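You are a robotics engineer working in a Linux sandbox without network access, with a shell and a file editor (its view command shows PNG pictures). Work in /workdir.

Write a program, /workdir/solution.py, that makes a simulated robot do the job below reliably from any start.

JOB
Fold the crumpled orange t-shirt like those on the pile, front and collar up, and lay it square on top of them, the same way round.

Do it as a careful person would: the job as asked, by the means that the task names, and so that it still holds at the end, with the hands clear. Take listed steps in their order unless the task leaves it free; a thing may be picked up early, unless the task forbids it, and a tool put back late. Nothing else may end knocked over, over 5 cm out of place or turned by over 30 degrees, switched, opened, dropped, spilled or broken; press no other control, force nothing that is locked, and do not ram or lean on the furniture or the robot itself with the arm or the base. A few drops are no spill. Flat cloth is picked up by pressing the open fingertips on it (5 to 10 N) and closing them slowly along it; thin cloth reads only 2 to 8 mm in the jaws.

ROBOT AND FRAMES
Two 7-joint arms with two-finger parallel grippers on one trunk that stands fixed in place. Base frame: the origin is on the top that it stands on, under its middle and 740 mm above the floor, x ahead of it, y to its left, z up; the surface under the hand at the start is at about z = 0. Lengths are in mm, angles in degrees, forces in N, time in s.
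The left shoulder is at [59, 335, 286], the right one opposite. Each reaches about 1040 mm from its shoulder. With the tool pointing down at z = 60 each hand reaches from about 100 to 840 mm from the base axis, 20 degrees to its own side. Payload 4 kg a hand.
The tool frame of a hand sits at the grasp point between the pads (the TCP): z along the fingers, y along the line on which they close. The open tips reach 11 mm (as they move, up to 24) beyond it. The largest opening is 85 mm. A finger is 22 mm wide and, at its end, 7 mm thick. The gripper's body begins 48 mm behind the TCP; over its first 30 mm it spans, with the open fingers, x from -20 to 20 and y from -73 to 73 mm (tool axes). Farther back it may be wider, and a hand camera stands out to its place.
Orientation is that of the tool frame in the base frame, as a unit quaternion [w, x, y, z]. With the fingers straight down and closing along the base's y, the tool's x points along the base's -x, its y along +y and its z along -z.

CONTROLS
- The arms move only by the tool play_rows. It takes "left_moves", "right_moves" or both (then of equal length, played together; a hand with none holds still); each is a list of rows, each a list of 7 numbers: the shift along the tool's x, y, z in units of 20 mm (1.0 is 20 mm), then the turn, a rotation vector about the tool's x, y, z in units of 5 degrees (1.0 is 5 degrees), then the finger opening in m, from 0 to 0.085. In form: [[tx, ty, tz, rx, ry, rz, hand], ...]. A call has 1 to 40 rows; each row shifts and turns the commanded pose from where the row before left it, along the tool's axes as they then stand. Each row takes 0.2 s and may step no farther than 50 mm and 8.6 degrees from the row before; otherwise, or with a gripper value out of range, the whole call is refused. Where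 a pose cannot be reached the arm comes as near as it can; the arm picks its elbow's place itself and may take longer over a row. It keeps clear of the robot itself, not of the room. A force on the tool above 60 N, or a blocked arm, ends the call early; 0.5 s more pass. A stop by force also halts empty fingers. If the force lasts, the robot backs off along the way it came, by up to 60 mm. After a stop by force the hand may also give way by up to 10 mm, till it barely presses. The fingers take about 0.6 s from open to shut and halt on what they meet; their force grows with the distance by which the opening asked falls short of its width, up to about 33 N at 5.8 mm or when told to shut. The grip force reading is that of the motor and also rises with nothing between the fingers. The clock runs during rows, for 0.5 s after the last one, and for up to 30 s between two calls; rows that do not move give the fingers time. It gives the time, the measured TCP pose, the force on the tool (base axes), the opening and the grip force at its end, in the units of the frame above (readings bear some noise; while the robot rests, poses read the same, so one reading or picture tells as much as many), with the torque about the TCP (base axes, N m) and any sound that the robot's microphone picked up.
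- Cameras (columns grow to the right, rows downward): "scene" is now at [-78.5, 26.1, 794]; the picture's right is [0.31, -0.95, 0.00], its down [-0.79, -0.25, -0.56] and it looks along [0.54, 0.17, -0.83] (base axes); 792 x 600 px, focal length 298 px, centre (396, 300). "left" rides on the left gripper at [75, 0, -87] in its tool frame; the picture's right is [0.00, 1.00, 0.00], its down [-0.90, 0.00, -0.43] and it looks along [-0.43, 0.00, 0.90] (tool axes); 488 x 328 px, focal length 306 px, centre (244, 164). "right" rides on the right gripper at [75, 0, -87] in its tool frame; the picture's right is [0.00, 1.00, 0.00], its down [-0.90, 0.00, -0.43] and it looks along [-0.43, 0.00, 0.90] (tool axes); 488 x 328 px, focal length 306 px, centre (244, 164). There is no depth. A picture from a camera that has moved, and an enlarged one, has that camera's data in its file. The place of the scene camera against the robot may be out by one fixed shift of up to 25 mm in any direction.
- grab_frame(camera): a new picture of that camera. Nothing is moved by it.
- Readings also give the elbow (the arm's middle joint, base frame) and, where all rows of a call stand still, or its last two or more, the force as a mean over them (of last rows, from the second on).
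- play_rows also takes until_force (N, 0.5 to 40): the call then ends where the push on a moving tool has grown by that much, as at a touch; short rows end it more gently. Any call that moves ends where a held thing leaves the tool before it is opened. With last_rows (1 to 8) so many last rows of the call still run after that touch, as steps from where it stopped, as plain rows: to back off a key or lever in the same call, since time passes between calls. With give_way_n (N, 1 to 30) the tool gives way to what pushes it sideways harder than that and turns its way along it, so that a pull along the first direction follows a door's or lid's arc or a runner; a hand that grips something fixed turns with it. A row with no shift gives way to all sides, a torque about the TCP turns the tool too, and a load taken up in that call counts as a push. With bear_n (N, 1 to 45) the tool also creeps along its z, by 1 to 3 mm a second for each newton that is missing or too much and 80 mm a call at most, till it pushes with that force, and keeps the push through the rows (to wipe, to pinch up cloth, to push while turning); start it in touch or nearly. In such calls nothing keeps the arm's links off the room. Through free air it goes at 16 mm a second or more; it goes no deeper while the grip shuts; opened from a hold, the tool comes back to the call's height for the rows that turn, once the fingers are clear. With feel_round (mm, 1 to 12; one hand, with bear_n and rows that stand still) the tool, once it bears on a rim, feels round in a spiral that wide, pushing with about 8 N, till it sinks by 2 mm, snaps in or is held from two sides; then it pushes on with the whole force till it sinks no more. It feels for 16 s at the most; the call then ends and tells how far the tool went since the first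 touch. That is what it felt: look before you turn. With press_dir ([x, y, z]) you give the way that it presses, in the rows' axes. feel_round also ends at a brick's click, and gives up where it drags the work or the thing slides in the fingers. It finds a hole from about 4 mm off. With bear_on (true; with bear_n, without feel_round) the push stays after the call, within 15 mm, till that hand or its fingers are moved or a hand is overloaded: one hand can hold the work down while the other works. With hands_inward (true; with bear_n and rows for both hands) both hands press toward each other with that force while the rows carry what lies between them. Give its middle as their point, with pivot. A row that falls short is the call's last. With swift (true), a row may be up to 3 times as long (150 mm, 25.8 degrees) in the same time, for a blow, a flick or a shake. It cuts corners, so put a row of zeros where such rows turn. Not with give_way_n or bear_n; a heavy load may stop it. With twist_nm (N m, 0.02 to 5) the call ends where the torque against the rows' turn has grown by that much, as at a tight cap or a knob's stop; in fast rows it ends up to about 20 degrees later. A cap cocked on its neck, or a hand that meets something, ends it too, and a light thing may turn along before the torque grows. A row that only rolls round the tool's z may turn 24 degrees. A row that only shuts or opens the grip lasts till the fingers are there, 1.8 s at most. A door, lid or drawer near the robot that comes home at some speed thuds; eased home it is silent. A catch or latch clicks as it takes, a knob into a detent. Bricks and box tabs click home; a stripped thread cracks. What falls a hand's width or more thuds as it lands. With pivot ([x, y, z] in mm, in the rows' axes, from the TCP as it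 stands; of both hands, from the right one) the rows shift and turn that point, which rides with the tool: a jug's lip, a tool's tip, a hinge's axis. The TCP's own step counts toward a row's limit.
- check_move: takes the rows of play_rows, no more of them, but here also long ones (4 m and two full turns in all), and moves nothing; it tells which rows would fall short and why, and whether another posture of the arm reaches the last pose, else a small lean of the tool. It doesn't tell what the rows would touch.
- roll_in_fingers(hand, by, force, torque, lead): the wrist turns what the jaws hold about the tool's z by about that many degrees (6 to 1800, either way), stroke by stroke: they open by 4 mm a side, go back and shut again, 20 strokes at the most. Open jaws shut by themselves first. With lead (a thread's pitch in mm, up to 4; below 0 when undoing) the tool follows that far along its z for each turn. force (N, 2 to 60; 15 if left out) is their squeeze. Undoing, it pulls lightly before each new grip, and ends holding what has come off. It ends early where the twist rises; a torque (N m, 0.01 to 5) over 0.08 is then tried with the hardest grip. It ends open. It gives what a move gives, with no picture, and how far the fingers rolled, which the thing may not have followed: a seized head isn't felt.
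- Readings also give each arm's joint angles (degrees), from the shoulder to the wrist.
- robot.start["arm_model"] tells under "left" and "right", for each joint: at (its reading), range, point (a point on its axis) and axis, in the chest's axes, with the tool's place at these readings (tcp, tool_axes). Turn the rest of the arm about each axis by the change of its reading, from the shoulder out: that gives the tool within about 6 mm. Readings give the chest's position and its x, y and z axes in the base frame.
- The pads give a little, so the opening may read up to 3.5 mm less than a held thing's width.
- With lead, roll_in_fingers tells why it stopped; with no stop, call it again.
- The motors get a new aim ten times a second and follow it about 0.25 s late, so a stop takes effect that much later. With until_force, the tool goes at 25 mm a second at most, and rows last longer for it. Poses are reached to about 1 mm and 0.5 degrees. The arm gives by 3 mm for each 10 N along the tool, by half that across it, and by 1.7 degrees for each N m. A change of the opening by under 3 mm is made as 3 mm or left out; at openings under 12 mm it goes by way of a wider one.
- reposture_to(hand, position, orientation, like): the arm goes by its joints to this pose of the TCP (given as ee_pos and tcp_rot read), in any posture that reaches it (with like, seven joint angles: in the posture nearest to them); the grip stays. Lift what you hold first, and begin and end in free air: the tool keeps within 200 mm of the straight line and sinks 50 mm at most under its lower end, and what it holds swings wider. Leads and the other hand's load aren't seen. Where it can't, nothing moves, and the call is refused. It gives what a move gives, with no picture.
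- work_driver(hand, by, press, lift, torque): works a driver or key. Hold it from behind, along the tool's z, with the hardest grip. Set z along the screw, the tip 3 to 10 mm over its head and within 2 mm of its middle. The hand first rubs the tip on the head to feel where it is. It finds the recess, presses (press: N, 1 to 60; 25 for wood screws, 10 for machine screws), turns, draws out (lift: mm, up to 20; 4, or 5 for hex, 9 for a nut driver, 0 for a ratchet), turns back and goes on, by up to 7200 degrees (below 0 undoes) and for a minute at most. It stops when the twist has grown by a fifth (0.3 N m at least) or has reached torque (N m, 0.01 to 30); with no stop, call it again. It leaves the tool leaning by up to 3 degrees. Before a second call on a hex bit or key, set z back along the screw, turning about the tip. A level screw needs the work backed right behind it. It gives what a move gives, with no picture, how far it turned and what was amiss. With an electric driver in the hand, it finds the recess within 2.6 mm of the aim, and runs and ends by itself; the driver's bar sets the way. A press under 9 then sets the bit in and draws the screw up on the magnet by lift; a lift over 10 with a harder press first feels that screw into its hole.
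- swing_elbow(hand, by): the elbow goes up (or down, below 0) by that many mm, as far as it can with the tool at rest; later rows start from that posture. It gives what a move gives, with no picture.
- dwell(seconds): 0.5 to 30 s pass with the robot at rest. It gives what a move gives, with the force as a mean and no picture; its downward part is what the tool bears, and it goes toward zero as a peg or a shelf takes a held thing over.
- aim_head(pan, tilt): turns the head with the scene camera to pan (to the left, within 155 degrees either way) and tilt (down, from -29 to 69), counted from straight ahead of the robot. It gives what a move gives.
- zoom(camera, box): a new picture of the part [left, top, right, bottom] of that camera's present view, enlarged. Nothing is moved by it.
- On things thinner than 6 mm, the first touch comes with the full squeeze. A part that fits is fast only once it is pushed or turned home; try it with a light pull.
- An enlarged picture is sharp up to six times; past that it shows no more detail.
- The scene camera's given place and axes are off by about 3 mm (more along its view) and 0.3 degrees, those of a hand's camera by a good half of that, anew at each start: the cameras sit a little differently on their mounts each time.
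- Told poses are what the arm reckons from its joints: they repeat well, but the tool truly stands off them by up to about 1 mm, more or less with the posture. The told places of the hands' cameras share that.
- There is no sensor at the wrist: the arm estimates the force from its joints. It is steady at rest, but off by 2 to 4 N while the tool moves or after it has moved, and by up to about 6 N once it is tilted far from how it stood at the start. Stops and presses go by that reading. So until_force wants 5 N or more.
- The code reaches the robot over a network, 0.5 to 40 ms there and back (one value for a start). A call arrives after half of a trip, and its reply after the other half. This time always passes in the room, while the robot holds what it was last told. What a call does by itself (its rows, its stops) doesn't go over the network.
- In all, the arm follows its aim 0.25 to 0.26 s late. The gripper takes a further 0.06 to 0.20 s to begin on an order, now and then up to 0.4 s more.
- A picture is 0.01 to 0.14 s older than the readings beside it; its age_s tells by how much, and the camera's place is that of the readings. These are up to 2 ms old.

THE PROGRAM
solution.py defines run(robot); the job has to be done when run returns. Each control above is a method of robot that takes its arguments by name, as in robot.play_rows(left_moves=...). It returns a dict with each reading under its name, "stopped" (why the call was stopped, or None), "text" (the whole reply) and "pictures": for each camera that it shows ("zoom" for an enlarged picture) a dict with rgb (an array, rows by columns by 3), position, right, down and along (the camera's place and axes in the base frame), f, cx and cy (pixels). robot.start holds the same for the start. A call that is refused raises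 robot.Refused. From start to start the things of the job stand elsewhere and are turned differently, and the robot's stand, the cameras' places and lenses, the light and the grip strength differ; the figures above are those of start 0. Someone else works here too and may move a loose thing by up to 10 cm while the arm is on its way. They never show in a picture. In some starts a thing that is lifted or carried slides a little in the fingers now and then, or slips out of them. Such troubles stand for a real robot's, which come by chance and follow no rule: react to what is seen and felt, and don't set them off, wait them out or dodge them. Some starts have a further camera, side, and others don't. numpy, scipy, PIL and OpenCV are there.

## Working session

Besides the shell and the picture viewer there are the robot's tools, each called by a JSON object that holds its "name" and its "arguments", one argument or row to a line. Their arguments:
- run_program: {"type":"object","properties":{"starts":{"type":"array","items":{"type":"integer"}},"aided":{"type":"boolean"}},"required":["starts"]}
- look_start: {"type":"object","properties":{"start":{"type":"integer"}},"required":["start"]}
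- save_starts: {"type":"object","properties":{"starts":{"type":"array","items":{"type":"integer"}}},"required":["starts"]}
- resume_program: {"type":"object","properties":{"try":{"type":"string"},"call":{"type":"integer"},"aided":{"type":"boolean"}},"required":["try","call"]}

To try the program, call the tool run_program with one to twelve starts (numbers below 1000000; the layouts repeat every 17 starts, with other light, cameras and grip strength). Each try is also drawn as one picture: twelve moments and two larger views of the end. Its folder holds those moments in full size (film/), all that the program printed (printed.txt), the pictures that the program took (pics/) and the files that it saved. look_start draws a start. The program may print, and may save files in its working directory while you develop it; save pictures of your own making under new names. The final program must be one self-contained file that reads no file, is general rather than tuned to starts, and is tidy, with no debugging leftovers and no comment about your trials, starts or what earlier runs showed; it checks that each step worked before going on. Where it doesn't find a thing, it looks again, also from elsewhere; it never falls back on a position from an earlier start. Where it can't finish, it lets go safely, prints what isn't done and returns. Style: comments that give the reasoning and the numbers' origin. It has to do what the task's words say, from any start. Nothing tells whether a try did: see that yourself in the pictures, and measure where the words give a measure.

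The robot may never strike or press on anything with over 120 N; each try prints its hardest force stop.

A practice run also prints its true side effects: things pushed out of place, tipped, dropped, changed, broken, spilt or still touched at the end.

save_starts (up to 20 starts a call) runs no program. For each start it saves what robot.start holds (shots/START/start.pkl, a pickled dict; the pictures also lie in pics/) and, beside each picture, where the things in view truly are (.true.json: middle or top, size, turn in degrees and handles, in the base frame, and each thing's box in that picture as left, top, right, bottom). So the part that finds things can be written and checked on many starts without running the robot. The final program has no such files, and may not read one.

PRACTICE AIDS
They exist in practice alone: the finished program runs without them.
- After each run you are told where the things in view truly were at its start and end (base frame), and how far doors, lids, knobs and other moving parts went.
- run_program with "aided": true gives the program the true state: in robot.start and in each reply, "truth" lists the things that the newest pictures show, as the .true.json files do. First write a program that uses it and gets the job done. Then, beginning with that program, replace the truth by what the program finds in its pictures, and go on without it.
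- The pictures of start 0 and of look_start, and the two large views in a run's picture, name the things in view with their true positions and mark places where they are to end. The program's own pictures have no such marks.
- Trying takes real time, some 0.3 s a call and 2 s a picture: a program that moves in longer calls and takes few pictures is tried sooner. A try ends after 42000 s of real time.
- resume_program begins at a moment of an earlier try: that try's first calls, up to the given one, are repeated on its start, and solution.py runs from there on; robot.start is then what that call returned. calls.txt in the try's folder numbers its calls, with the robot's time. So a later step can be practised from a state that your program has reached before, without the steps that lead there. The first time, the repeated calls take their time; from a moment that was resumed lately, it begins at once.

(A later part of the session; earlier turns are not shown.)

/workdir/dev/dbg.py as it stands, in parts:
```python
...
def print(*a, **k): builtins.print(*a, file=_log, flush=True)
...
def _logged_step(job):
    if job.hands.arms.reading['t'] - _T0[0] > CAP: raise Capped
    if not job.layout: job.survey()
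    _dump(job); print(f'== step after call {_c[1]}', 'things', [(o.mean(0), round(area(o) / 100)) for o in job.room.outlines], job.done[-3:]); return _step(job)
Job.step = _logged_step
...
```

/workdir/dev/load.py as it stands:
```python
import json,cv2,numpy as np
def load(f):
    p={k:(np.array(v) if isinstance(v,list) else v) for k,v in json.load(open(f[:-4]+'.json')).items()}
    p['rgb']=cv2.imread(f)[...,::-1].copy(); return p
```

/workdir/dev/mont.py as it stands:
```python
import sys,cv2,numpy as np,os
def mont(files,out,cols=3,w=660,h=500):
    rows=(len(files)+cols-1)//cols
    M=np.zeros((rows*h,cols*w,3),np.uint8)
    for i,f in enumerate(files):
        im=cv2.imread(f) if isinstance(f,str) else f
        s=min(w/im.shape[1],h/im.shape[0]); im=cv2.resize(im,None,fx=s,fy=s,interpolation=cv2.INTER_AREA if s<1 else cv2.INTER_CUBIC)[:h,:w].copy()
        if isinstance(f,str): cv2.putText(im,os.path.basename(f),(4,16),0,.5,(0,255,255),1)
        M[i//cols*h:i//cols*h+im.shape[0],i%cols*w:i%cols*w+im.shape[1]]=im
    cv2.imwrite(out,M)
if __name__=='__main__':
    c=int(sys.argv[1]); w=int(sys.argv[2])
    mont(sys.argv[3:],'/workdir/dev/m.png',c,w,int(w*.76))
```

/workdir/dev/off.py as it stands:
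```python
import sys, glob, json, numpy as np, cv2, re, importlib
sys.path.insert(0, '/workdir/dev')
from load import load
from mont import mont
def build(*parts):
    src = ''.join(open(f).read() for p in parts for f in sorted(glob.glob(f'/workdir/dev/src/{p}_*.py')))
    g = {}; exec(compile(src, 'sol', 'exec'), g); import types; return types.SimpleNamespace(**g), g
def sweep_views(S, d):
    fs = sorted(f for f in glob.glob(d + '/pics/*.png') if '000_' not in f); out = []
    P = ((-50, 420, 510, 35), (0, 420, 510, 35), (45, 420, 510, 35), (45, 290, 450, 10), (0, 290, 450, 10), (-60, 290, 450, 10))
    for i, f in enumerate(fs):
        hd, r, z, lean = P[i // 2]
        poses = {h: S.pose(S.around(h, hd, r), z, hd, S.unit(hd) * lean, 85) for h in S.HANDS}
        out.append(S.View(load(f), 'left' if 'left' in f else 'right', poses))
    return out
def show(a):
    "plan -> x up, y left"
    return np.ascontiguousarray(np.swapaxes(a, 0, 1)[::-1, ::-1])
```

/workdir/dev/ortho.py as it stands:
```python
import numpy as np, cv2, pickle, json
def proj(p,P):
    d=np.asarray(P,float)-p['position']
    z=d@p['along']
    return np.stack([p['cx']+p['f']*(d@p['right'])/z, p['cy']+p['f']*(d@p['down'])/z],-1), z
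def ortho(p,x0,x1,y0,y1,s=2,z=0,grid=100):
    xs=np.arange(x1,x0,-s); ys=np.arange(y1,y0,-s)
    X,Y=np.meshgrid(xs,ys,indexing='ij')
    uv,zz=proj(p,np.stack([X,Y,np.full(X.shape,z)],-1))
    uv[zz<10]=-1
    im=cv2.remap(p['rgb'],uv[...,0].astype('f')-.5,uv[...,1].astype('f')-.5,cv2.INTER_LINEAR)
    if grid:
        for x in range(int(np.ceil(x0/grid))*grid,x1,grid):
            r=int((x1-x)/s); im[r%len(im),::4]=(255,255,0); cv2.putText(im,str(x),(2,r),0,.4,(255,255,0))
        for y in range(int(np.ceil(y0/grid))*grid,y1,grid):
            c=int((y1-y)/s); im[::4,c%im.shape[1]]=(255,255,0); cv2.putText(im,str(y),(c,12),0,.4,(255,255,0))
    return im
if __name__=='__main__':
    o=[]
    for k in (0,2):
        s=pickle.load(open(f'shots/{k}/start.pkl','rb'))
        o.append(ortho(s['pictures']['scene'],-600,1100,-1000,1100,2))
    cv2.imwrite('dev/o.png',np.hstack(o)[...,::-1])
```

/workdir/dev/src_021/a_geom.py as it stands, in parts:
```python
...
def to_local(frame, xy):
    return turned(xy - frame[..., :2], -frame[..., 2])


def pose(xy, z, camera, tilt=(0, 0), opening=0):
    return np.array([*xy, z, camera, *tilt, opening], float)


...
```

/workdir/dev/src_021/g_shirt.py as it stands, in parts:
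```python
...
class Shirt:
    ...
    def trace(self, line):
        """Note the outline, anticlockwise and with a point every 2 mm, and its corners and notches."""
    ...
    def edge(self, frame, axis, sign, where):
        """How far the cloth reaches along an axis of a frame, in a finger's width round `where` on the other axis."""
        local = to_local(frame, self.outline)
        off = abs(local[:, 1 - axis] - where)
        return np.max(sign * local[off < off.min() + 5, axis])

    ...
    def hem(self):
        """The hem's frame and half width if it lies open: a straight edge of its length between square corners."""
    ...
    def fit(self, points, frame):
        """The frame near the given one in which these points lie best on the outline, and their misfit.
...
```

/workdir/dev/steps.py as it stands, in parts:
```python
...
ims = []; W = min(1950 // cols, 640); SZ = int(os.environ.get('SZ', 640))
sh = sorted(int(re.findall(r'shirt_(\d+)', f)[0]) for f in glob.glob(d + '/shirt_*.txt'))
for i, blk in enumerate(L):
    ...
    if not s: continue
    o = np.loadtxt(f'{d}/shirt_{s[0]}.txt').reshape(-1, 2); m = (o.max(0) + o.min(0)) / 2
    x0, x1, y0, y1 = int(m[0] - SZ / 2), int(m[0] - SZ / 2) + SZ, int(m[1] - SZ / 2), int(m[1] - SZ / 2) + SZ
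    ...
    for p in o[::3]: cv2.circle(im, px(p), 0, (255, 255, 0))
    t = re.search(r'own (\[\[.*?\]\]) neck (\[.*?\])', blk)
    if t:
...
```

```bash
cd /workdir; ls runs/020_start2; cat runs/020_start2/printed.txt | cut -c1-200 | head -50; cat runs/020_start2/calls.txt | cut -c1-150 | head -40
```

```text
calls.pkl
calls.txt
film
film.png
pics
printed.txt
solution.py
play_rows 7  2.7 None [23, 4, -16, 97, 1, 80, 142] [12, 6, 50, 96, -11, 85, -141] 
reposture_to 0 left 11.3 None [23, -11, -2, 95, 0, 71, 1] [12, 6, 50, 96, -11, 85, -141] 
reposture_to 0 right 19.0 None [23, -11, -2, 95, 0, 71, 1] [-23, -11, 2, 95, 0, 71, 0] 
play_rows 18  23.2 None [24, 14, -3, 92, 7, 99, -99] [-4, 8, -14, 99, -1, 93, 98] 
play_rows 8  26.3 None [-20, 12, 16, 92, -16, 72, -25] [40, 8, -33, 124, 28, 62, -29] 
play_rows 5  27.8 None [-20, 12, 16, 92, -16, 72, -25] [40, 8, -33, 124, 28, 62, -28] 
play_rows 24  33.3 None [-4, 8, 6, 104, 0, 66, -33] [-10, 14, 26, 132, 14, 42, -105] 
swing_elbow 0 left 34.2 None [-4, 8, 6, 104, 0, 66, -33] [-10, 14, 26, 132, 14, 42, -106] t: 34.2 left_ee_pos: [414.1, 398.3, 272.0] left_tcp_rot: [-0.008, 0.929, 0.37, 0.017] left_contact_force: [-0.
swing_elbow 0 right 35.0 None [-4, 8, 6, 104, 0, 66, -33] [-10, 14, 26, 132, 14, 42, -106] t: 35.0 left_ee_pos: [414.1, 398.3, 272.0] left_tcp_rot: [-0.008, 0.929, 0.37, 0.017] left_contact_force: [-0
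play_rows 24  40.4 None [28, 14, -39, 127, 20, 47, 63] [-10, 16, -12, 123, -16, 34, -32] 
play_rows 25  46.0 None [-6, 19, -3, 124, -26, 21, -22] [-15, 6, -20, 91, -8, 88, 31] 
play_rows 29  52.4 None [57, 16, -39, 82, 26, 100, 76] [-38, 17, -14, 117, -14, 35, 83] 
swing_elbow 0 left 54.1 None [77, 13, -12, 82, 20, 97, 83] [-38, 17, -14, 117, -14, 35, 83] t: 54.1 left_ee_pos: [178.2, -4.6, 379.2] left_tcp_rot: [0.155, -0.077, 0.98, 0.103] left_contact_force: [0.
swing_elbow 0 right 54.9 None [77, 13, -12, 82, 20, 98, 83] [-38, 17, -14, 117, -14, 35, 83] t: 54.9 left_ee_pos: [178.3, -4.6, 379.2] left_tcp_rot: [0.155, -0.077, 0.98, 0.103] left_contact_force: [0
play_rows 24  60.2 None [-3, 13, 57, 101, -17, 72, 50] [47, 12, -24, 95, 18, 67, -65] 
play_rows 21  65.8 None [61, 29, 10, 94, 20, 62, 83] [-15, 19, 14, 72, 14, 84, 77] 
play_rows 5  68.0 None [61, 29, 10, 94, 20, 62, 83] [-15, 19, 14, 72, 14, 84, 77] 
play_rows 35  75.6 None [-1, 24, 83, 76, -28, 90, -44] [33, 11, -7, 118, 14, 68, -19] 
swing_elbow 0 left 77.5 None [-16, 14, 51, 76, -12, 84, -58] [33, 11, -7, 118, 14, 68, -19] t: 77.5 left_ee_pos: [331.8, 699.0, 417.5] left_tcp_rot: [0.002, 0.48, 0.872, 0.098] left_contact_force: [0.
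swing_elbow 0 right 78.3 None [-16, 14, 51, 76, -12, 84, -58] [33, 11, -7, 118, 14, 68, -19] t: 78.3 left_ee_pos: [331.8, 698.9, 417.2] left_tcp_rot: [0.002, 0.48, 0.872, 0.098] left_contact_force: [0
play_rows 21  83.9 None [51, 26, -10, 78, 1, 86, -34] [24, 34, 2, 92, 7, 72, -28] 
play_rows 17  89.5 None [4, 25, -34, 111, 2, 57, 78] [50, 14, -23, 93, -5, 80, -66] 
play_rows 21  95.2 None [-61, 50, 19, 46, -4, 106, 39] [-11, 15, -24, 86, -8, 71, 99] 
swing_elbow 0 left 96.0 None [-61, 50, 19, 46, -4, 106, 39] [-11, 15, -24, 86, -8, 71, 99] t: 96.0 left_ee_pos: [221.3, 824.6, 242.3] left_tcp_rot: [0.102, 0.931, 0.306, -0.172] left_contact_force: [0
swing_elbow 0 right 96.8 None [-61, 50, 19, 46, -4, 106, 39] [-11, 15, -24, 86, -8, 71, 99] t: 96.8 left_ee_pos: [221.3, 824.6, 242.4] left_tcp_rot: [0.102, 0.931, 0.306, -0.172] left_contact_force: [
play_rows 21  101.6 None [16, 10, -25, 133, -22, 48, 11] [-48, 29, 2, 97, -25, 62, 103] 
play_rows 15  105.9 None [-20, 10, 24, 110, 10, 56, -28] [13, 16, -2, 112, -22, 68, -11] 
play_rows 5  108.2 None [-20, 10, 24, 110, 10, 56, -28] [13, 16, -2, 112, -22, 68, -11] 
play_rows 11  111.6 None [-35, 7, 28, 78, -14, 101, 16] [-35, 19, 17, 87, 0, 96, 51] 
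swing_elbow 0 left 112.5 None [-35, 7, 28, 78, -14, 101, 16] [-35, 19, 17, 87, 0, 96, 51] t: 112.5 left_ee_pos: [287.4, 586.6, 433.9] left_tcp_rot: [0.098, 0.921, 0.377, 0.024] left_contact_force: [-1
swing_elbow 0 right 113.3 None [-35, 7, 28, 78, -14, 101, 16] [-35, 19, 17, 87, 0, 96, 51] t: 113.3 left_ee_pos: [287.4, 586.6, 433.9] left_tcp_rot: [0.098, 0.921, 0.377, 0.024] left_contact_force: [-
play_rows 18  118.2 None [-50, 26, 56, 73, -29, 112, -78] [54, 26, -23, 106, 24, 60, 8] 
play_rows 12  121.2 None [-21, 6, 33, 123, -16, 53, -25] [24, -13, 0, 124, 4, 59, -16] 
play_rows 15  124.7 None [36, 17, -8, 110, 34, 56, -39] [14, 22, 3, 106, 13, 61, 73] 
swing_elbow 0 left 125.5 None [35, 17, -8, 110, 34, 56, -39] [14, 22, 3, 106, 13, 61, 73] t: 125.5 left_ee_pos: [431.8, 171.5, 221.6] left_tcp_rot: [-0.177, 0.955, -0.2, 0.128] left_contact_force: [-0
swing_elbow 0 right 126.3 None [35, 17, -8, 110, 34, 56, -39] [14, 22, 3, 106, 13, 61, 73] t: 126.3 left_ee_pos: [431.7, 171.6, 221.5] left_tcp_rot: [-0.177, 0.955, -0.2, 0.127] left_contact_force: [-
play_rows 25  132.2 None [-34, 6, 34, 96, 8, 102, 63] [34, -6, 11, 89, 25, 89, -123] 
play_rows 13  136.1 None [24, 3, -24, 98, 18, 73, -54] [-25, 30, 54, 76, -44, 92, -65] 
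play_rows 5  138.4 None [25, 3, -24, 98, 18, 73, -54] [-25, 30, 54, 76, -44, 92, -65] 
play_rows 23  143.5 None [20, -4, -20, 95, -20, 83, 136] [8, 8, 38, 136, -33, 46, -27] 
swing_elbow 0 left 144.3 None [20, -4, -20, 95, -19, 83, 135] [8, 8, 38, 136, -33, 46, -27] t: 144.3 left_ee_pos: [230.3, 45.0, 403.5] left_tcp_rot: [-0.069, -0.05, 0.985, -0.148] left_contact_force: 
swing_elbow 0 right 145.2 None [20, -4, -20, 95, -19, 83, 135] [8, 8, 38, 136, -33, 46, -27] t: 145.2 left_ee_pos: [230.3, 45.1, 403.5] left_tcp_rot: [-0.069, -0.05, 0.985, -0.148] left_contact_force:
play_rows 40  153.7 None [-17, 30, 50, 75, -19, 98, -79] [1, 0, 46, 113, -8, 75, -35] 
play_rows 3  154.9 None [-20, 34, 58, 74, -22, 98, -93] [0, 0, 46, 111, -7, 77, -34] 
play_rows 19  160.0 None [-14, 11, 38, 107, 8, 66, -14] [79, 26, -9, 106, 15, 50, -30] 
play_rows 21  165.5 None [-29, 28, 13, 74, 9, 78, 86] [-5, 11, 34, 104, 13, 58, 25] 
swing_elbow 0 left 166.3 None [-29, 28, 13, 74, 9, 78, 86] [-5, 11, 34, 104, 13, 58, 25] t: 166.3 left_ee_pos: [420.8, 696.3, 297.0] left_tcp_rot: [-0.069, 0.908, -0.398, -0.111] left_contact_force: [
swing_elbow 0 right 167.2 None [-29, 28, 13, 74, 9, 78, 86] [-5, 11, 34, 104, 13, 58, 25] t: 167.2 left_ee_pos: [420.8, 696.3, 297.0] left_tcp_rot: [-0.069, 0.908, -0.398, -0.111] left_contact_force: 
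1 2.7 s play_rows
2 11.3 s reposture_to
3 19.0 s reposture_to
4 23.2 s play_rows
5 26.3 s play_rows
6 27.8 s play_rows
7 33.3 s play_rows
8 34.2 s swing_elbow
9 35.0 s swing_elbow
10 40.4 s play_rows
11 46.0 s play_rows
12 52.4 s play_rows
13 54.1 s swing_elbow
14 54.9 s swing_elbow
15 60.2 s play_rows
16 65.8 s play_rows
17 68.0 s play_rows
18 75.6 s play_rows
19 77.5 s swing_elbow
20 78.3 s swing_elbow
21 83.9 s play_rows
22 89.5 s play_rows
23 95.2 s play_rows
24 96.0 s swing_elbow
25 96.8 s swing_elbow
26 101.6 s play_rows
27 105.9 s play_rows
28 108.2 s play_rows
29 111.6 s play_rows
30 112.5 s swing_elbow
31 113.3 s swing_elbow
32 118.2 s play_rows
33 121.2 s play_rows
34 124.7 s play_rows
35 125.5 s swing_elbow
36 126.3 s swing_elbow
37 132.2 s play_rows
38 136.1 s play_rows
39 138.4 s play_rows
40 143.5 s play_rows
```

```bash
cd /workdir; cat > dev/drift.py <<'EOF'
import re,glob,sys,collections,numpy as np
D=collections.defaultdict(list)
for f in sorted(glob.glob(f'/workdir/runs/{sys.argv[1]}_start*/log.txt')):
    name='survey'
    for l in open(f):
        m=re.match(r"-- do \['(\w+)",l)
        if m: name=m[1]
        m=re.match(r'#(\d+) \[.*?\] ([a-z_]+)',l)
        q=[eval(x) for x in re.findall(r' q(\[.*?\])',l)]
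        if m and len(q)==2 and m[2] in('pinch','carry','lead','approach'):
            for h in (0,1): D[(name,m[2])].append((abs(q[h][2]),f.split('start')[1][:-8],m[1],h))
for k,v in sorted(D.items()):
    v.sort(reverse=True); print(k,len(v),'median',v[len(v)//2][0],'worst',v[:4])
EOF
python3 dev/drift.py 021; grep -c straighten runs/021_start*/log.txt | tr '\n' ' '; cd dev;  python3 steps.py 021_start11 6
```

```text
('half', 'approach') 18 median 13 worst [(55, '19', '134', 1), (36, '2', '135', 1), (28, '5', '203', 1), (25, '5', '203', 0)]
('half', 'lead') 14 median 6 worst [(15, '0', '183', 1), (12, '6', '149', 0), (12, '14', '224', 1), (12, '14', '224', 0)]
('half', 'pinch') 36 median 6 worst [(20, '14', '221', 1), (19, '14', '223', 1), (19, '14', '222', 1), (15, '5', '207', 0)]
('heap', 'approach') 50 median 12 worst [(46, '3', '191', 1), (38, '14', '236', 0), (36, '3', '137', 1), (35, '29', '130', 1)]
('heap', 'carry') 50 median 9 worst [(36, '2', '264', 1), (30, '11', '38', 1), (29, '29', '232', 0), (27, '19', '38', 1)]
('heap', 'lead') 50 median 13 worst [(30, '11', '39', 1), (29, '5', '262', 0), (29, '14', '243', 0), (28, '21', '38', 0)]
('heap', 'pinch') 88 median 6 worst [(30, '11', '37', 1), (27, '19', '37', 1), (27, '19', '36', 1), (26, '2', '37', 0)]
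('hem', 'approach') 66 median 17 worst [(80, '1', '162', 0), (44, '29', '265', 0), (33, '11', '236', 1), (32, '14', '122', 0)]
('hem', 'carry') 66 median 14 worst [(93, '1', '169', 0), (57, '29', '217', 0), (49, '11', '242', 1), (44, '5', '119', 0)]
('hem', 'lead') 56 median 10 worst [(96, '1', '171', 0), (25, '5', '121', 1), (21, '14', '116', 1), (20, '14', '131', 1)]
('hem', 'pinch') 176 median 2 worst [(49, '1', '166', 0), (48, '1', '168', 0), (48, '1', '167', 0), (12, '11', '241', 0)]
('side', 'approach') 44 median 16 worst [(54, '11', '160', 1), (42, '19', '94', 1), (40, '5', '168', 0), (37, '2', '94', 1)]
('side', 'lead') 44 median 5 worst [(27, '29', '96', 0), (27, '1', '122', 0), (26, '3', '118', 0), (25, '0', '160', 0)]
('side', 'pinch') 122 median 3 worst [(16, '29', '94', 0), (16, '11', '166', 0), (16, '11', '165', 0), (16, '11', '164', 0)]
('spread', 'approach') 96 median 14 worst [(52, '14', '260', 1), (38, '1', '200', 0), (37, '21', '57', 1), (37, '1', '149', 1)]
('spread', 'carry') 96 median 7 worst [(27, '21', '78', 0), (24, '2', '73', 0), (24, '11', '72', 0), (22, '3', '178', 1)]
('spread', 'lead') 96 median 5 worst [(19, '14', '147', 1), (18, '5', '140', 0), (18, '3', '234', 0), (18, '21', '80', 0)]
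('spread', 'pinch') 256 median 3 worst [(17, '29', '168', 1), (17, '29', '167', 1), (13, '21', '77', 0), (13, '21', '76', 0)]
('stack', 'approach') 14 median 21 worst [(48, '2', '143', 1), (47, '19', '142', 1), (45, '6', '160', 0), (36, '6', '160', 1)]
('stack', 'carry') 6 median 38 worst [(48, '5', '229', 1), (42, '6', '169', 0), (39, '19', '151', 1), (38, '5', '229', 0)]
('stack', 'lead') 8 median 7 worst [(27, '19', '152', 1), (25, '5', '228', 1), (24, '6', '168', 1), (24, '19', '150', 0)]
('stack', 'pinch') 22 median 4 worst [(23, '6', '167', 1), (23, '6', '166', 1), (20, '6', '165', 1), (17, '2', '182', 1)]
('survey', 'approach') 22 median 5 worst [(23, '14', '49', 0), (23, '1', '29', 0), (23, '0', '29', 0), (22, '5', '49', 0)]
('tip', 'approach') 46 median 17 worst [(65, '1', '189', 0), (40, '29', '237', 0), (39, '19', '45', 1), (32, '2', '44', 0)]
('tip', 'carry') 46 median 12 worst [(46, '0', '208', 0), (30, '29', '48', 0), (27, '21', '219', 1), (27, '0', '208', 1)]
('tip', 'lead') 46 median 14 worst [(27, '21', '220', 1), (27, '0', '209', 1), (26, '29', '244', 1), (23, '14', '255', 0)]
('tip', 'pinch') 120 median 7 worst [(27, '21', '218', 1), (27, '21', '217', 1), (27, '21', '216', 1), (27, '0', '207', 1)]
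('tow', 'approach') 12 median 16 worst [(42, '6', '131', 0), (26, '14', '202', 1), (24, '29', '101', 0), (21, '0', '165', 0)]
('tow', 'lead') 12 median 10 worst [(15, '14', '209', 0), (14, '5', '196', 1), (13, '5', '196', 0), (12, '14', '209', 1)]
('tow', 'pinch') 32 median 4 worst [(10, '5', '195', 1), (10, '5', '194', 1), (10, '29', '107', 1), (10, '29', '106', 1)]
('turn', 'approach') 4 median 5 worst [(40, '3', '245', 0), (32, '11', '135', 1), (5, '11', '135', 0), (2, '3', '245', 1)]
('turn', 'carry') 4 median 1 worst [(23, '3', '252', 0), (6, '3', '252', 1), (1, '11', '142', 1), (0, '11', '142', 0)]
('turn', 'lead') 4 median 3 worst [(16, '3', '253', 0), (5, '3', '253', 1), (3, '11', '144', 1), (3, '11', '144', 0)]
('turn', 'pinch') 12 median 0 worst [(5, '11', '141', 0), (5, '11', '140', 0), (4, '11', '139', 0), (1, '3', '249', 1)]
runs/021_start0/log.txt:38 runs/021_start1/log.txt:36 runs/021_start11/log.txt:27 runs/021_start14/log.txt:44 runs/021_start19/log.txt:21 runs/021_start2/log.txt:36 runs/021_start21/log.txt:31 runs/021_start29/log.txt:32 runs/021_start3/log.txt:36 runs/021_start5/log.txt:49 runs/021_start6/log.txt:46 runs/021_start9/log.txt:18 
```

View /workdir/dev/m.png

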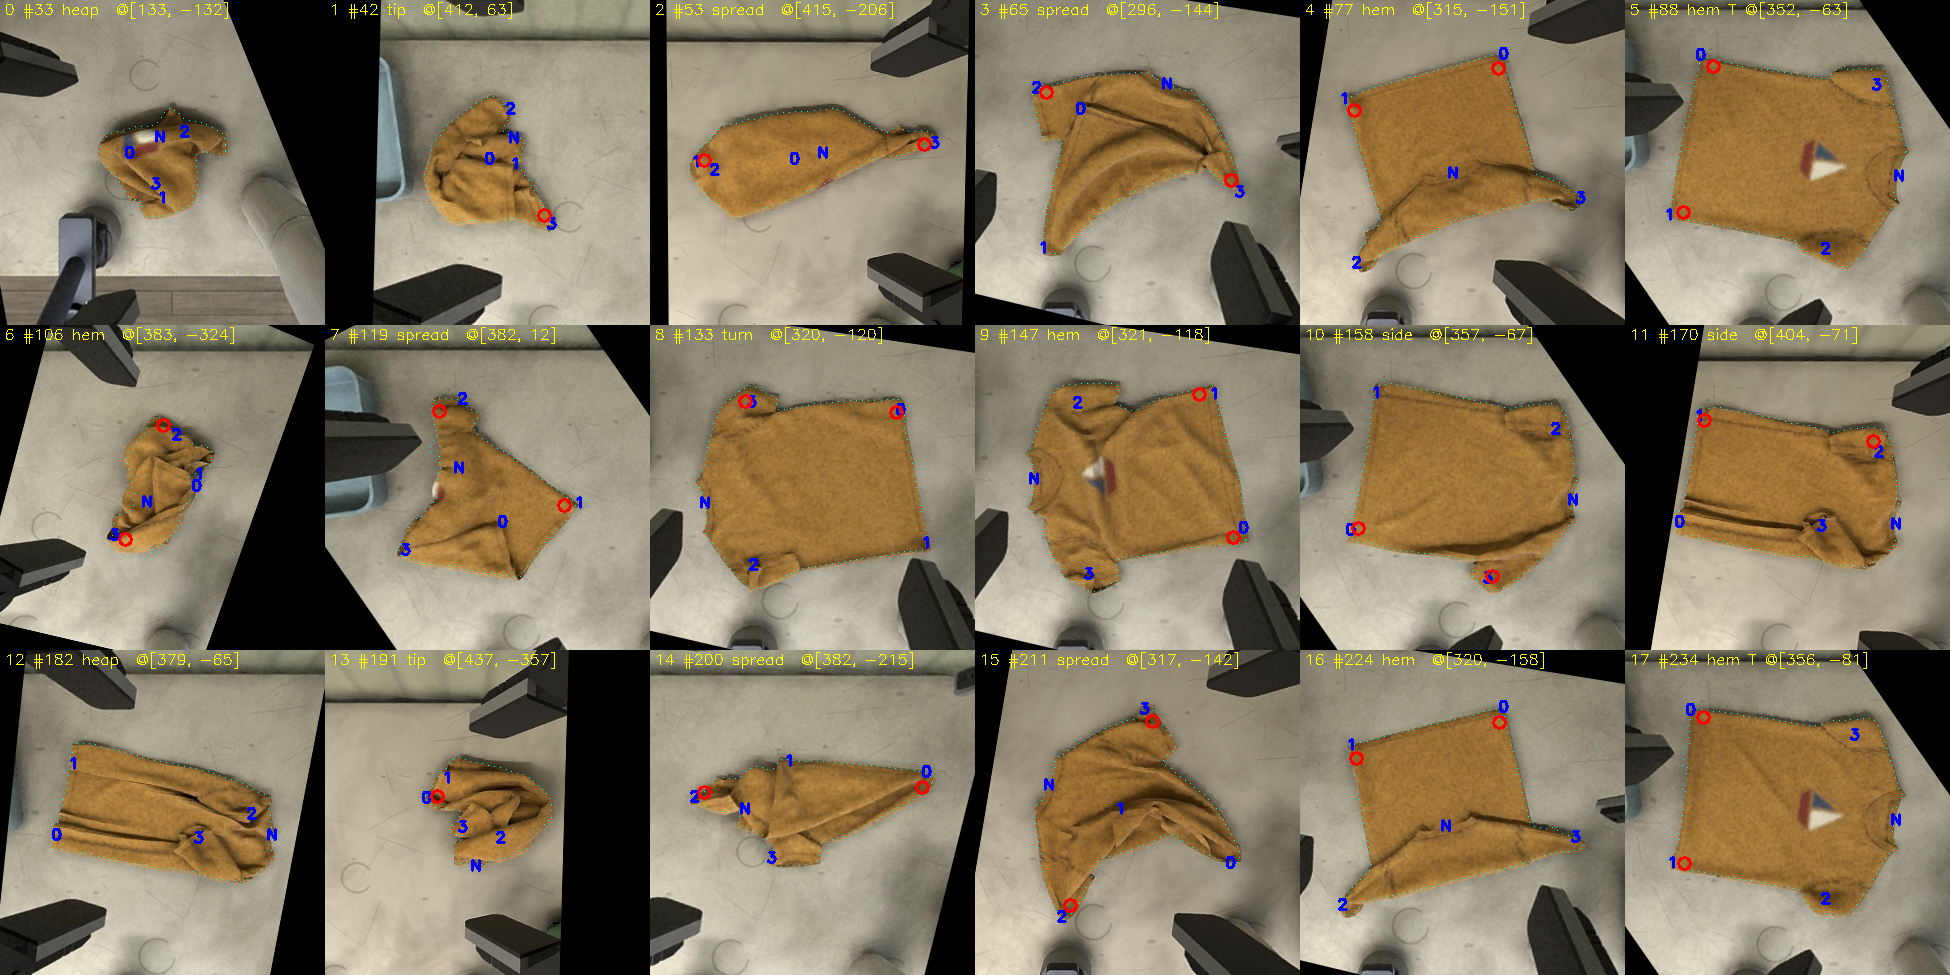

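```bash
cd /workdir; cat > dev/show.sh <<'EOF'
#!/bin/bash
# show.sh try pattern lines [width]
awk -v a="$2" -v n="$3" '$0 ~ a && !d {f=n; d=1} f>0 {print; f--}' /workdir/runs/$1/log.txt | grep -v -E "thing|^== step| pic " | sed -E 's/^#([0-9]+) \[[0-9]+s (t=[0-9.]+) cpu[0-9.]+\]/#\1 \2/; s/own .*//; s/; the commanded pose.{0,40}\[([-0-9]+,[-0-9]+,[-0-9]+\] F)/ [\1/; s/np.float64//g; s/array//g' | cut -c1-${4:-200}
EOF
chmod +x dev/show.sh; dev/show.sh 021_start11 "do ..hem.*rating 1.6" 14 240; dev/show.sh 021_start0 "do ..hem.*rating 3.4" 15;  dev/show.sh 021_start29 "do ..hem.*rating 2.8" 13; dev/show.sh 021_start14 "do ..hem.*rating 2.2" 16
```

```text
-- do ['hem'] t=204.2 rating 1.6
#90 t=211.8 approach31  [541,104,120] F[0,-1,2] o38.9 g0 q[28,33,3,101,0,32,-14] | [256,161,119] F[0,-2,1] o39.2 g0 q[56,43,-21,81,16,60,88]
#91 t=213.3 straighten0  [541,104,120] F[0,-1,2] o38.9 g0 q[28,33,3,101,0,32,-14] | [257,161,119] F[-1,-2,0] o39.2 g0 q[67,42,-2,82,2,59,99]
   aim left [542.  83.   2. 349.  13.  -5.  39.] moved 0
   aim right [253. 141.   2. 529.  -0.  -2.  39.] moved 1
#94 t=214.7 pinch4  [541,104,26] F[0,0,3] o38.9 g0 q[28,43,3,105,-1,17,-14] | [257,162,25] F[0,-2,1] o39.2 g0 q[66,50,-3,86,3,46,98]
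#95 t=216.6 pinch7  [537,86,27] F[0,2,7] o3.1 g34 q[31,44,4,104,-1,19,-16] | [254,143,27] F[-1,1,5] o2.8 g32 q[66,48,-3,91,4,43,98]
#96 t=223.6 carry31 stopped in row 31 (left hand): the arm was blocked [267,-272,452] F[12,-3,0] o2.8 g34 q[58,33,-38,46,30,83,99] | [451,-353,444] F[-14,1,-1] o2.5 g31 q[-9,20,44,87,-59,116,42]
Trying again: a move ended early: stopped in row 31 (left hand): the arm was blocked; the commanded pose is now the measured one
#97 t=225.8 let_go8  [265,-272,119] F[14,-3,0] o2.8 g34 q[59,43,-25,91,46,31,74] | [453,-345,112] F[-16,1,-1] o2.5 g31 q[0,39,38,113,-57,70,65]
#98 t=227.1 let_go1  [250,-274,114] F[1,0,1] o38.9 g0 q[59,44,-26,91,45,31,75] | [461,-348,112] F[-1,-2,0] o39.5 g0 q[0,39,38,113,-58,69,65]
while letting go: a move ended early: a hand fell short
-- do ['hem'] t=183.6 rating 3.4
#86 t=187.4 approach12  [387,-61,121] F[2,0,-2] o39.2 g0 q[49,38,-4,88,5,54,-18] | [153,108,120] F[0,0,0] o38.9 g0 q[65,30,-13,106,2,40,67]
   aim left [399. -45.   2. 324.   1.   2.  39.] moved -1
   aim right [160. 127.   2. 144.  -4.   6.  39.] moved 0
#89 t=189.5 pinch4  [386,-62,25] F[0,2,-1] o39.2 g0 q[50,47,-3,92,6,42,-20] | [151,110,26] F[1,-1,2] o38.9 g0 q[67,41,-11,110,4,25,65]
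#90 t=191.4 pinch7  [398,-48,26] F[0,1,5] o3.2 g33 q[47,47,-3,93,6,41,-18] | [162,126,27] F[-1,-2,5] o3.2 g33 q[65,42,-12,106,4,28,66]
#91 t=197.5 carry28  [404,471,451] F[9,-2,-2] o2.9 g32 q[9,9,40,72,-6,100,-115] | [622,294,436] F[-9,5,0] o3.2 g32 q[51,43,16,40,-24,48,-72]
#92 t=198.8 stretch2 stopped in row 2 (right hand): the force on the tool changed by as much as was asked [402,474,452] F[7,-1,-1] o2.9 g32 q[9,8,40,72,-6,101,-114] | [618,298,437] F[-6,4,-1] o3.2 g33
#93 t=203.4 lead20  [166,121,31] F[6,-1,0] o3.2 g32 q[60,32,1,136,-9,23,-145] | [384,-34,34] F[-5,5,4] o3.2 g33 q[52,40,15,108,-18,33,-63]
#94 t=205.3 release7  [140,96,101] F[-1,1,-1] o15.8 g0 q[68,21,4,130,-8,41,-152] | [366,-66,102] F[-1,-1,0] o15.8 g0 q[55,29,19,112,-13,40,-65]
#95 t=206.8 straighten0  [140,96,100] F[-1,1,-2] o15.8 g0 q[68,21,4,130,-8,41,-151] | [365,-66,103] F[0,0,0] o15.8 g0 q[42,29,1,112,0,39,-79]
#96 t=210.3 look_at11  [401,352,340] F[0,3,-1] o85.0 g0 q[13,15,33,88,-15,95,-118] | [345,134,500] F[0,0,1] o85.0 g0 q[60,18,-10,54,19,87,-54]
-- do ['hem'] t=413.8 rating 2.8
#211 t=417.6 approach12  [377,-56,120] F[-1,0,0] o39.1 g0 q[57,37,8,91,-3,53,-13] | [141,110,121] F[0,0,-1] o39.1 g0 q[64,30,-16,107,3,39,64]
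#212 t=418.9 straighten0  [377,-55,121] F[0,0,0] o39.1 g0 q[57,37,8,91,-3,53,-13] | [141,109,120] F[0,-1,-1] o39.1 g0 q[73,29,-3,107,-7,39,73]
   aim left [383. -46.   2. 324.   1.   2.  39.] moved -6
   aim right [151. 126.   2. 144.  -4.   6.  39.] moved -2
#215 t=420.9 pinch4  [370,-63,24] F[0,-1,1] o39.1 g0 q[57,46,6,95,-4,40,-13] | [142,108,26] F[1,-1,0] o39.1 g0 q[72,40,-5,111,-7,24,74]
#216 t=422.9 pinch7  [383,-48,26] F[-1,-2,6] o2.4 g33 q[54,46,6,96,-4,39,-10] | [152,125,27] F[-1,-3,7] o2.4 g39 q[71,41,-5,108,-6,27,75]
#217 t=429.0 carry28  [405,469,451] F[11,-7,0] o2.4 g33 q[22,10,57,73,-9,101,-111] | [616,296,439] F[-10,6,0] o2.4 g39 q[57,44,32,41,-38,50,-67]
Trying again: a move ended early: a hand fell short
#218 t=431.1 let_go8  [407,473,120] F[11,-8,1] o2.4 g33 q[12,34,47,110,-26,54,-96] | [620,299,113] F[-12,6,2] o2.4 g39 q[54,61,20,57,-46,29,-52]
#219 t=432.3 let_go1  [401,475,117] F[1,-1,2] o39.1 g0 q[12,34,48,111,-25,54,-96] | [634,288,112] F[0,0,1] o39.1 g0 q[54,61,21,57,-46,29,-52]
-- do ['hem'] t=253.7 rating 2.2
#122 t=261.8 approach33  [356,-60,121] F[0,1,1] o39.2 g0 q[35,37,-32,99,32,48,132] | [114,104,121] F[0,2,1] o40.8 g0 q[79,29,-6,106,6,43,57]
#123 t=263.9 straighten0  [357,-60,121] F[0,2,-2] o39.2 g0 q[55,33,-1,100,6,42,154] | [114,104,121] F[0,2,1] o40.8 g0 q[79,29,-6,106,6,43,57]
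   aim left [369. -47.   2. 146.   7.  -2.  39.] moved -2
   aim right [125. 117.   2. 146.   1.   2.  39.] moved -1
#126 t=265.3 pinch4  [355,-61,26] F[0,0,4] o39.6 g0 q[56,43,0,104,10,28,150] | [113,101,25] F[0,2,2] o40.8 g0 q[80,40,-5,110,9,28,55]
#127 t=267.2 pinch7  [366,-48,27] F[0,1,6] o2.8 g23 q[53,42,-1,105,10,27,152] | [124,117,27] F[0,-2,10] o2.8 g22 q[78,41,-6,107,9,30,56]
#128 t=267.9 pinch1  [366,-48,27] F[0,1,6] o2.8 g23 q[53,42,-1,105,10,27,152] | [124,117,27] F[0,-2,10] o2.8 g23 q[79,41,-6,107,9,30,56]
#129 t=274.3 carry29  [361,468,450] F[5,-2,2] o2.8 g23 q[19,6,40,76,6,103,57] | [588,298,439] F[-4,7,0] o2.8 g23 q[52,44,22,34,-33,59,-71]
#130 t=275.6 stretch2 stopped in row 2 (right hand): the force on the tool changed by as much as was asked [360,470,450] F[4,-1,1] o2.8 g23 q[18,6,40,76,6,103,57] | [584,301,440] F[-4,5,2] o2.8 g23 q[
#131 t=280.1 lead20  [132,109,33] F[2,0,2] o2.8 g23 q[73,32,10,137,-24,24,-8] | [360,-39,33] F[-4,3,4] o2.8 g23 q[58,39,20,113,-24,31,-56]
#132 t=282.2 release7  [110,82,102] F[0,0,1] o15.6 g0 q[84,21,16,130,-16,42,-22] | [342,-70,101] F[-1,-1,0] o16.0 g0 q[62,28,26,116,-18,39,-60]
```

```bash
cd /workdir/dev; cat off.py | head -40; cat > folds.py <<'EOF'
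"""folds.py run: fold lines after each side fold / half fold, from the saved outlines"""
from off import *
S, g = build('[a-i]'); np.set_printoptions(precision=0, suppress=True, linewidth=250)
for d in sorted(glob.glob(f'/workdir/runs/{sys.argv[1]}*_start*')):
    L = open(d + '/log.txt').read().split('== step after call ')[1:]
    sh = sorted(int(re.findall(r'shirt_(\d+)', f)[0]) for f in glob.glob(d + '/shirt_*.txt')); fr = None
    for i, blk in enumerate(L):
        c0 = int(blk.split()[0]); s = [k for k in sh if c0 < k]
        if not s: continue
        done = re.findall(r"'(\w+)'", blk.split('\n')[0]); o = np.loadtxt(f'{d}/shirt_{s[0]}.txt').reshape(-1, 2)
        T = object.__new__(S.Shirt); T.trace(o)
        if done[-1] == 'hem' and "do ['side']" in blk:
            fr, mis = T.fit(S.BODY, T.hem()[0]); x, y = S.to_local(fr, T.outline).T
            print(d[14:], 'flat misfit', round(float(mis)), 'hemhalf', [round(T.edge(fr, 0, s, 14)) for s in (1, -1)], 'sleeves', [(round(s * x[j]), round(y[j])) for s in (1, -1) for j in [np.argmax(s * x + y / 2)]], 'len', round(y.max()))
        elif done[-1] == 'side' and fr is not None:
            for s in (1, -1): print('    ', s, np.array([T.edge(fr, 0, s, y) for y in range(20, 390, 40)]), end='')
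            t = re.search(r'own (\[\[.*?\]\]) neck (\[.*?\])', blk); print(' neck', S.to_local(fr, np.array(eval(t[2])[:2])), 'top', re.search(r'top ([\d.]+)', blk)[1])
EOF
python3 folds.py 021
```

```text
import sys, glob, json, numpy as np, cv2, re, importlib
sys.path.insert(0, '/workdir/dev')
from load import load
from mont import mont
def build(*parts):
    src = ''.join(open(f).read() for p in parts for f in sorted(glob.glob(f'/workdir/dev/src/{p}_*.py')))
    g = {}; exec(compile(src, 'sol', 'exec'), g); import types; return types.SimpleNamespace(**g), g
def sweep_views(S, d):
    fs = sorted(f for f in glob.glob(d + '/pics/*.png') if '000_' not in f); out = []
    P = ((-50, 420, 510, 35), (0, 420, 510, 35), (45, 420, 510, 35), (45, 290, 450, 10), (0, 290, 450, 10), (-60, 290, 450, 10))
    for i, f in enumerate(fs):
        hd, r, z, lean = P[i // 2]
        poses = {h: S.pose(S.around(h, hd, r), z, hd, S.unit(hd) * lean, 85) for h in S.HANDS}
        out.append(S.View(load(f), 'left' if 'left' in f else 'right', poses))
    return out
def show(a):
    "plan -> x up, y left"
    return np.ascontiguousarray(np.swapaxes(a, 0, 1)[::-1, ::-1])
021_start0 flat misfit 10 hemhalf [161, 155] sleeves [(231, 335), (243, 335)] len 434
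     1 [103. 103. 102. 102.  99.  97.  96.  96.  96.  91.]     -1 [155. 159. 161. 158. 159. 158. 206. 234. 240. 169.] neck [ -7. 424.] top 34.0
     1 [105. 106. 108. 109. 110. 111. 113. 118. 122. 119.]     -1 [96. 95. 95. 93. 92. 90. 88. 85. 83. 78.] neck [ 23. 425.] top 34.0
021_start1 flat misfit 11 hemhalf [161, 156] sleeves [(222, 341), (215, 335)] len 436
     1 [103. 103. 102. 102. 101. 100.  97.  99. 102.  99.]     -1 [154. 158. 159. 159. 159. 158. 180. 207. 213. 155.] neck [ -1. 426.] top 30.0
     1 [106. 105. 105. 106. 106. 105. 106. 109. 112. 110.]     -1 [ 93. 100. 100. 100. 101. 100.  98.  98.  97.  98.] neck [  9. 426.] top 35.0
021_start11 flat misfit 8 hemhalf [157, 158] sleeves [(204, 304), (172, 359)] len 425
     1 [ 96.  97.  98. 100. 101. 100.  98. 101. 102.  97.]     -1 [160. 162. 161. 160. 158. 157. 154. 166. 175. 159.] neck [  6. 417.] top 34.0
     1 [101. 101. 102. 103. 105. 104. 100. 104. 105. 100.]     -1 [112. 113. 110. 106. 103. 102. 100.  95.  88.  76.] neck [  5. 412.] top 39.0
021_start14 flat misfit 13 hemhalf [161, 154] sleeves [(193, 360), (210, 357)] len 438
     1 [ 98. 102. 105. 104. 104. 103. 103. 104. 105. 106.]     -1 [155. 158. 159. 156. 157. 157. 163. 189. 208. 173.] neck [ -6. 426.] top 35.0
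     1 [ 99. 103. 105. 104. 104. 104. 104. 106. 108. 110.]     -1 [ 94.  96.  99.  99.  99.  99. 100.  99. 101.  97.] neck [ -1. 426.] top 35.0
021_start19 flat misfit 6 hemhalf [160, 160] sleeves [(187, 343), (188, 348)] len 432
     1 [106. 104. 102.  99.  96.  94.  92.  91.  92.  93.]     -1 [160. 160. 160. 160. 160. 160. 174. 190. 193. 169.] neck [ -6. 423.] top 41.0
     1 [103. 101.  99.  97.  95.  93.  92.  91.  92.  94.]     -1 [100. 100. 101.  98.  95.  90.  87.  85.  82.  79.] neck [ -4. 420.] top 40.0
021_start2 flat misfit 8 hemhalf [162, 159] sleeves [(189, 352), (199, 363)] len 432
     1 [ 99. 100. 100.  99.  98.  95.  92.  91.  91.  89.]     -1 [158. 157. 159. 160. 162. 163. 172. 186. 201. 179.] neck [-13. 424.] top 31.0
     1 [96. 98. 97. 97. 95. 93. 92. 90. 91. 90.]     -1 [104. 106. 105. 106. 106. 106. 105. 105. 104. 101.] neck [-12. 424.] top 31.0
021_start21 flat misfit 6 hemhalf [159, 160] sleeves [(238, 338), (238, 335)] len 432
     1 [ 94.  96.  97.  98.  99.  99. 100. 101. 104. 105.]     -1 [161. 161. 161. 159. 159. 159. 200. 229. 237. 162.] neck [ -0. 421.] top 31.0
     1 [103. 106. 107. 109. 110. 112. 113. 118. 121. 123.]     -1 [ 95. 102. 103. 101.  98.  95.  93.  91.  92.  93.] neck [ 16. 420.] top 31.0
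021_start29 flat misfit 12 hemhalf [155, 157] sleeves [(215, 352), (225, 345)] len 436
     1 [ 98.  98.  98.  99. 100. 101.  99. 100. 100. 102.]     -1 [161. 162. 161. 157. 158. 157. 195. 215. 228. 161.] neck [ -1. 427.] top 26.0
     1 [102. 104. 109. 112. 117. 120. 123. 129. 133. 138.]     -1 [101.  98.  94.  90.  85.  81.  77.  75.  71.  67.] neck [ 35. 427.] top 35.0
021_start3 flat misfit 10 hemhalf [160, 152] sleeves [(208, 350), (201, 328)] len 433
     1 [ 95. 100. 103. 104. 103. 103. 102. 105. 107. 108.]     -1 [154. 154. 153. 153. 154. 155. 177. 198. 177. 142.] neck [ -6. 426.] top 32.0
     1 [ 98. 103. 104. 105. 105. 105. 104. 107. 108. 108.]     -1 [ 90.  93.  95.  96.  97.  98. 100. 102. 101. 103.] neck [ -6. 426.] top 46.0
021_start5 flat misfit 9 hemhalf [153, 159] sleeves [(185, 360), (171, 355)] len 431
     1 [103. 106. 106. 104. 103. 102.  99.  99.  98.  96.]     -1 [158. 153. 149. 149. 150. 149. 194. 190. 178. 147.] neck [  6. 419.] top 31.0
     1 [104. 107. 106. 104. 104. 104. 101. 101. 102. 100.]     -1 [93. 89. 87. 84. 83. 81. 78. 76. 74. 71.] neck [ 15. 420.] top 34.0
021_start6 flat misfit 7 hemhalf [157, 158] sleeves [(192, 354), (188, 360)] len 429
     1 [104. 104. 103. 102. 103. 101.  98.  97.  97.  97.]     -1 [158. 159. 159. 159. 160. 160. 195. 196. 191. 168.] neck [ -0. 422.] top 40.0
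     1 [107. 106. 104. 103. 102. 100.  96.  96.  96.  94.]     -1 [93. 97. 99. 99. 99. 98. 98. 98. 99. 97.] neck [ -5. 418.] top 45.0
```

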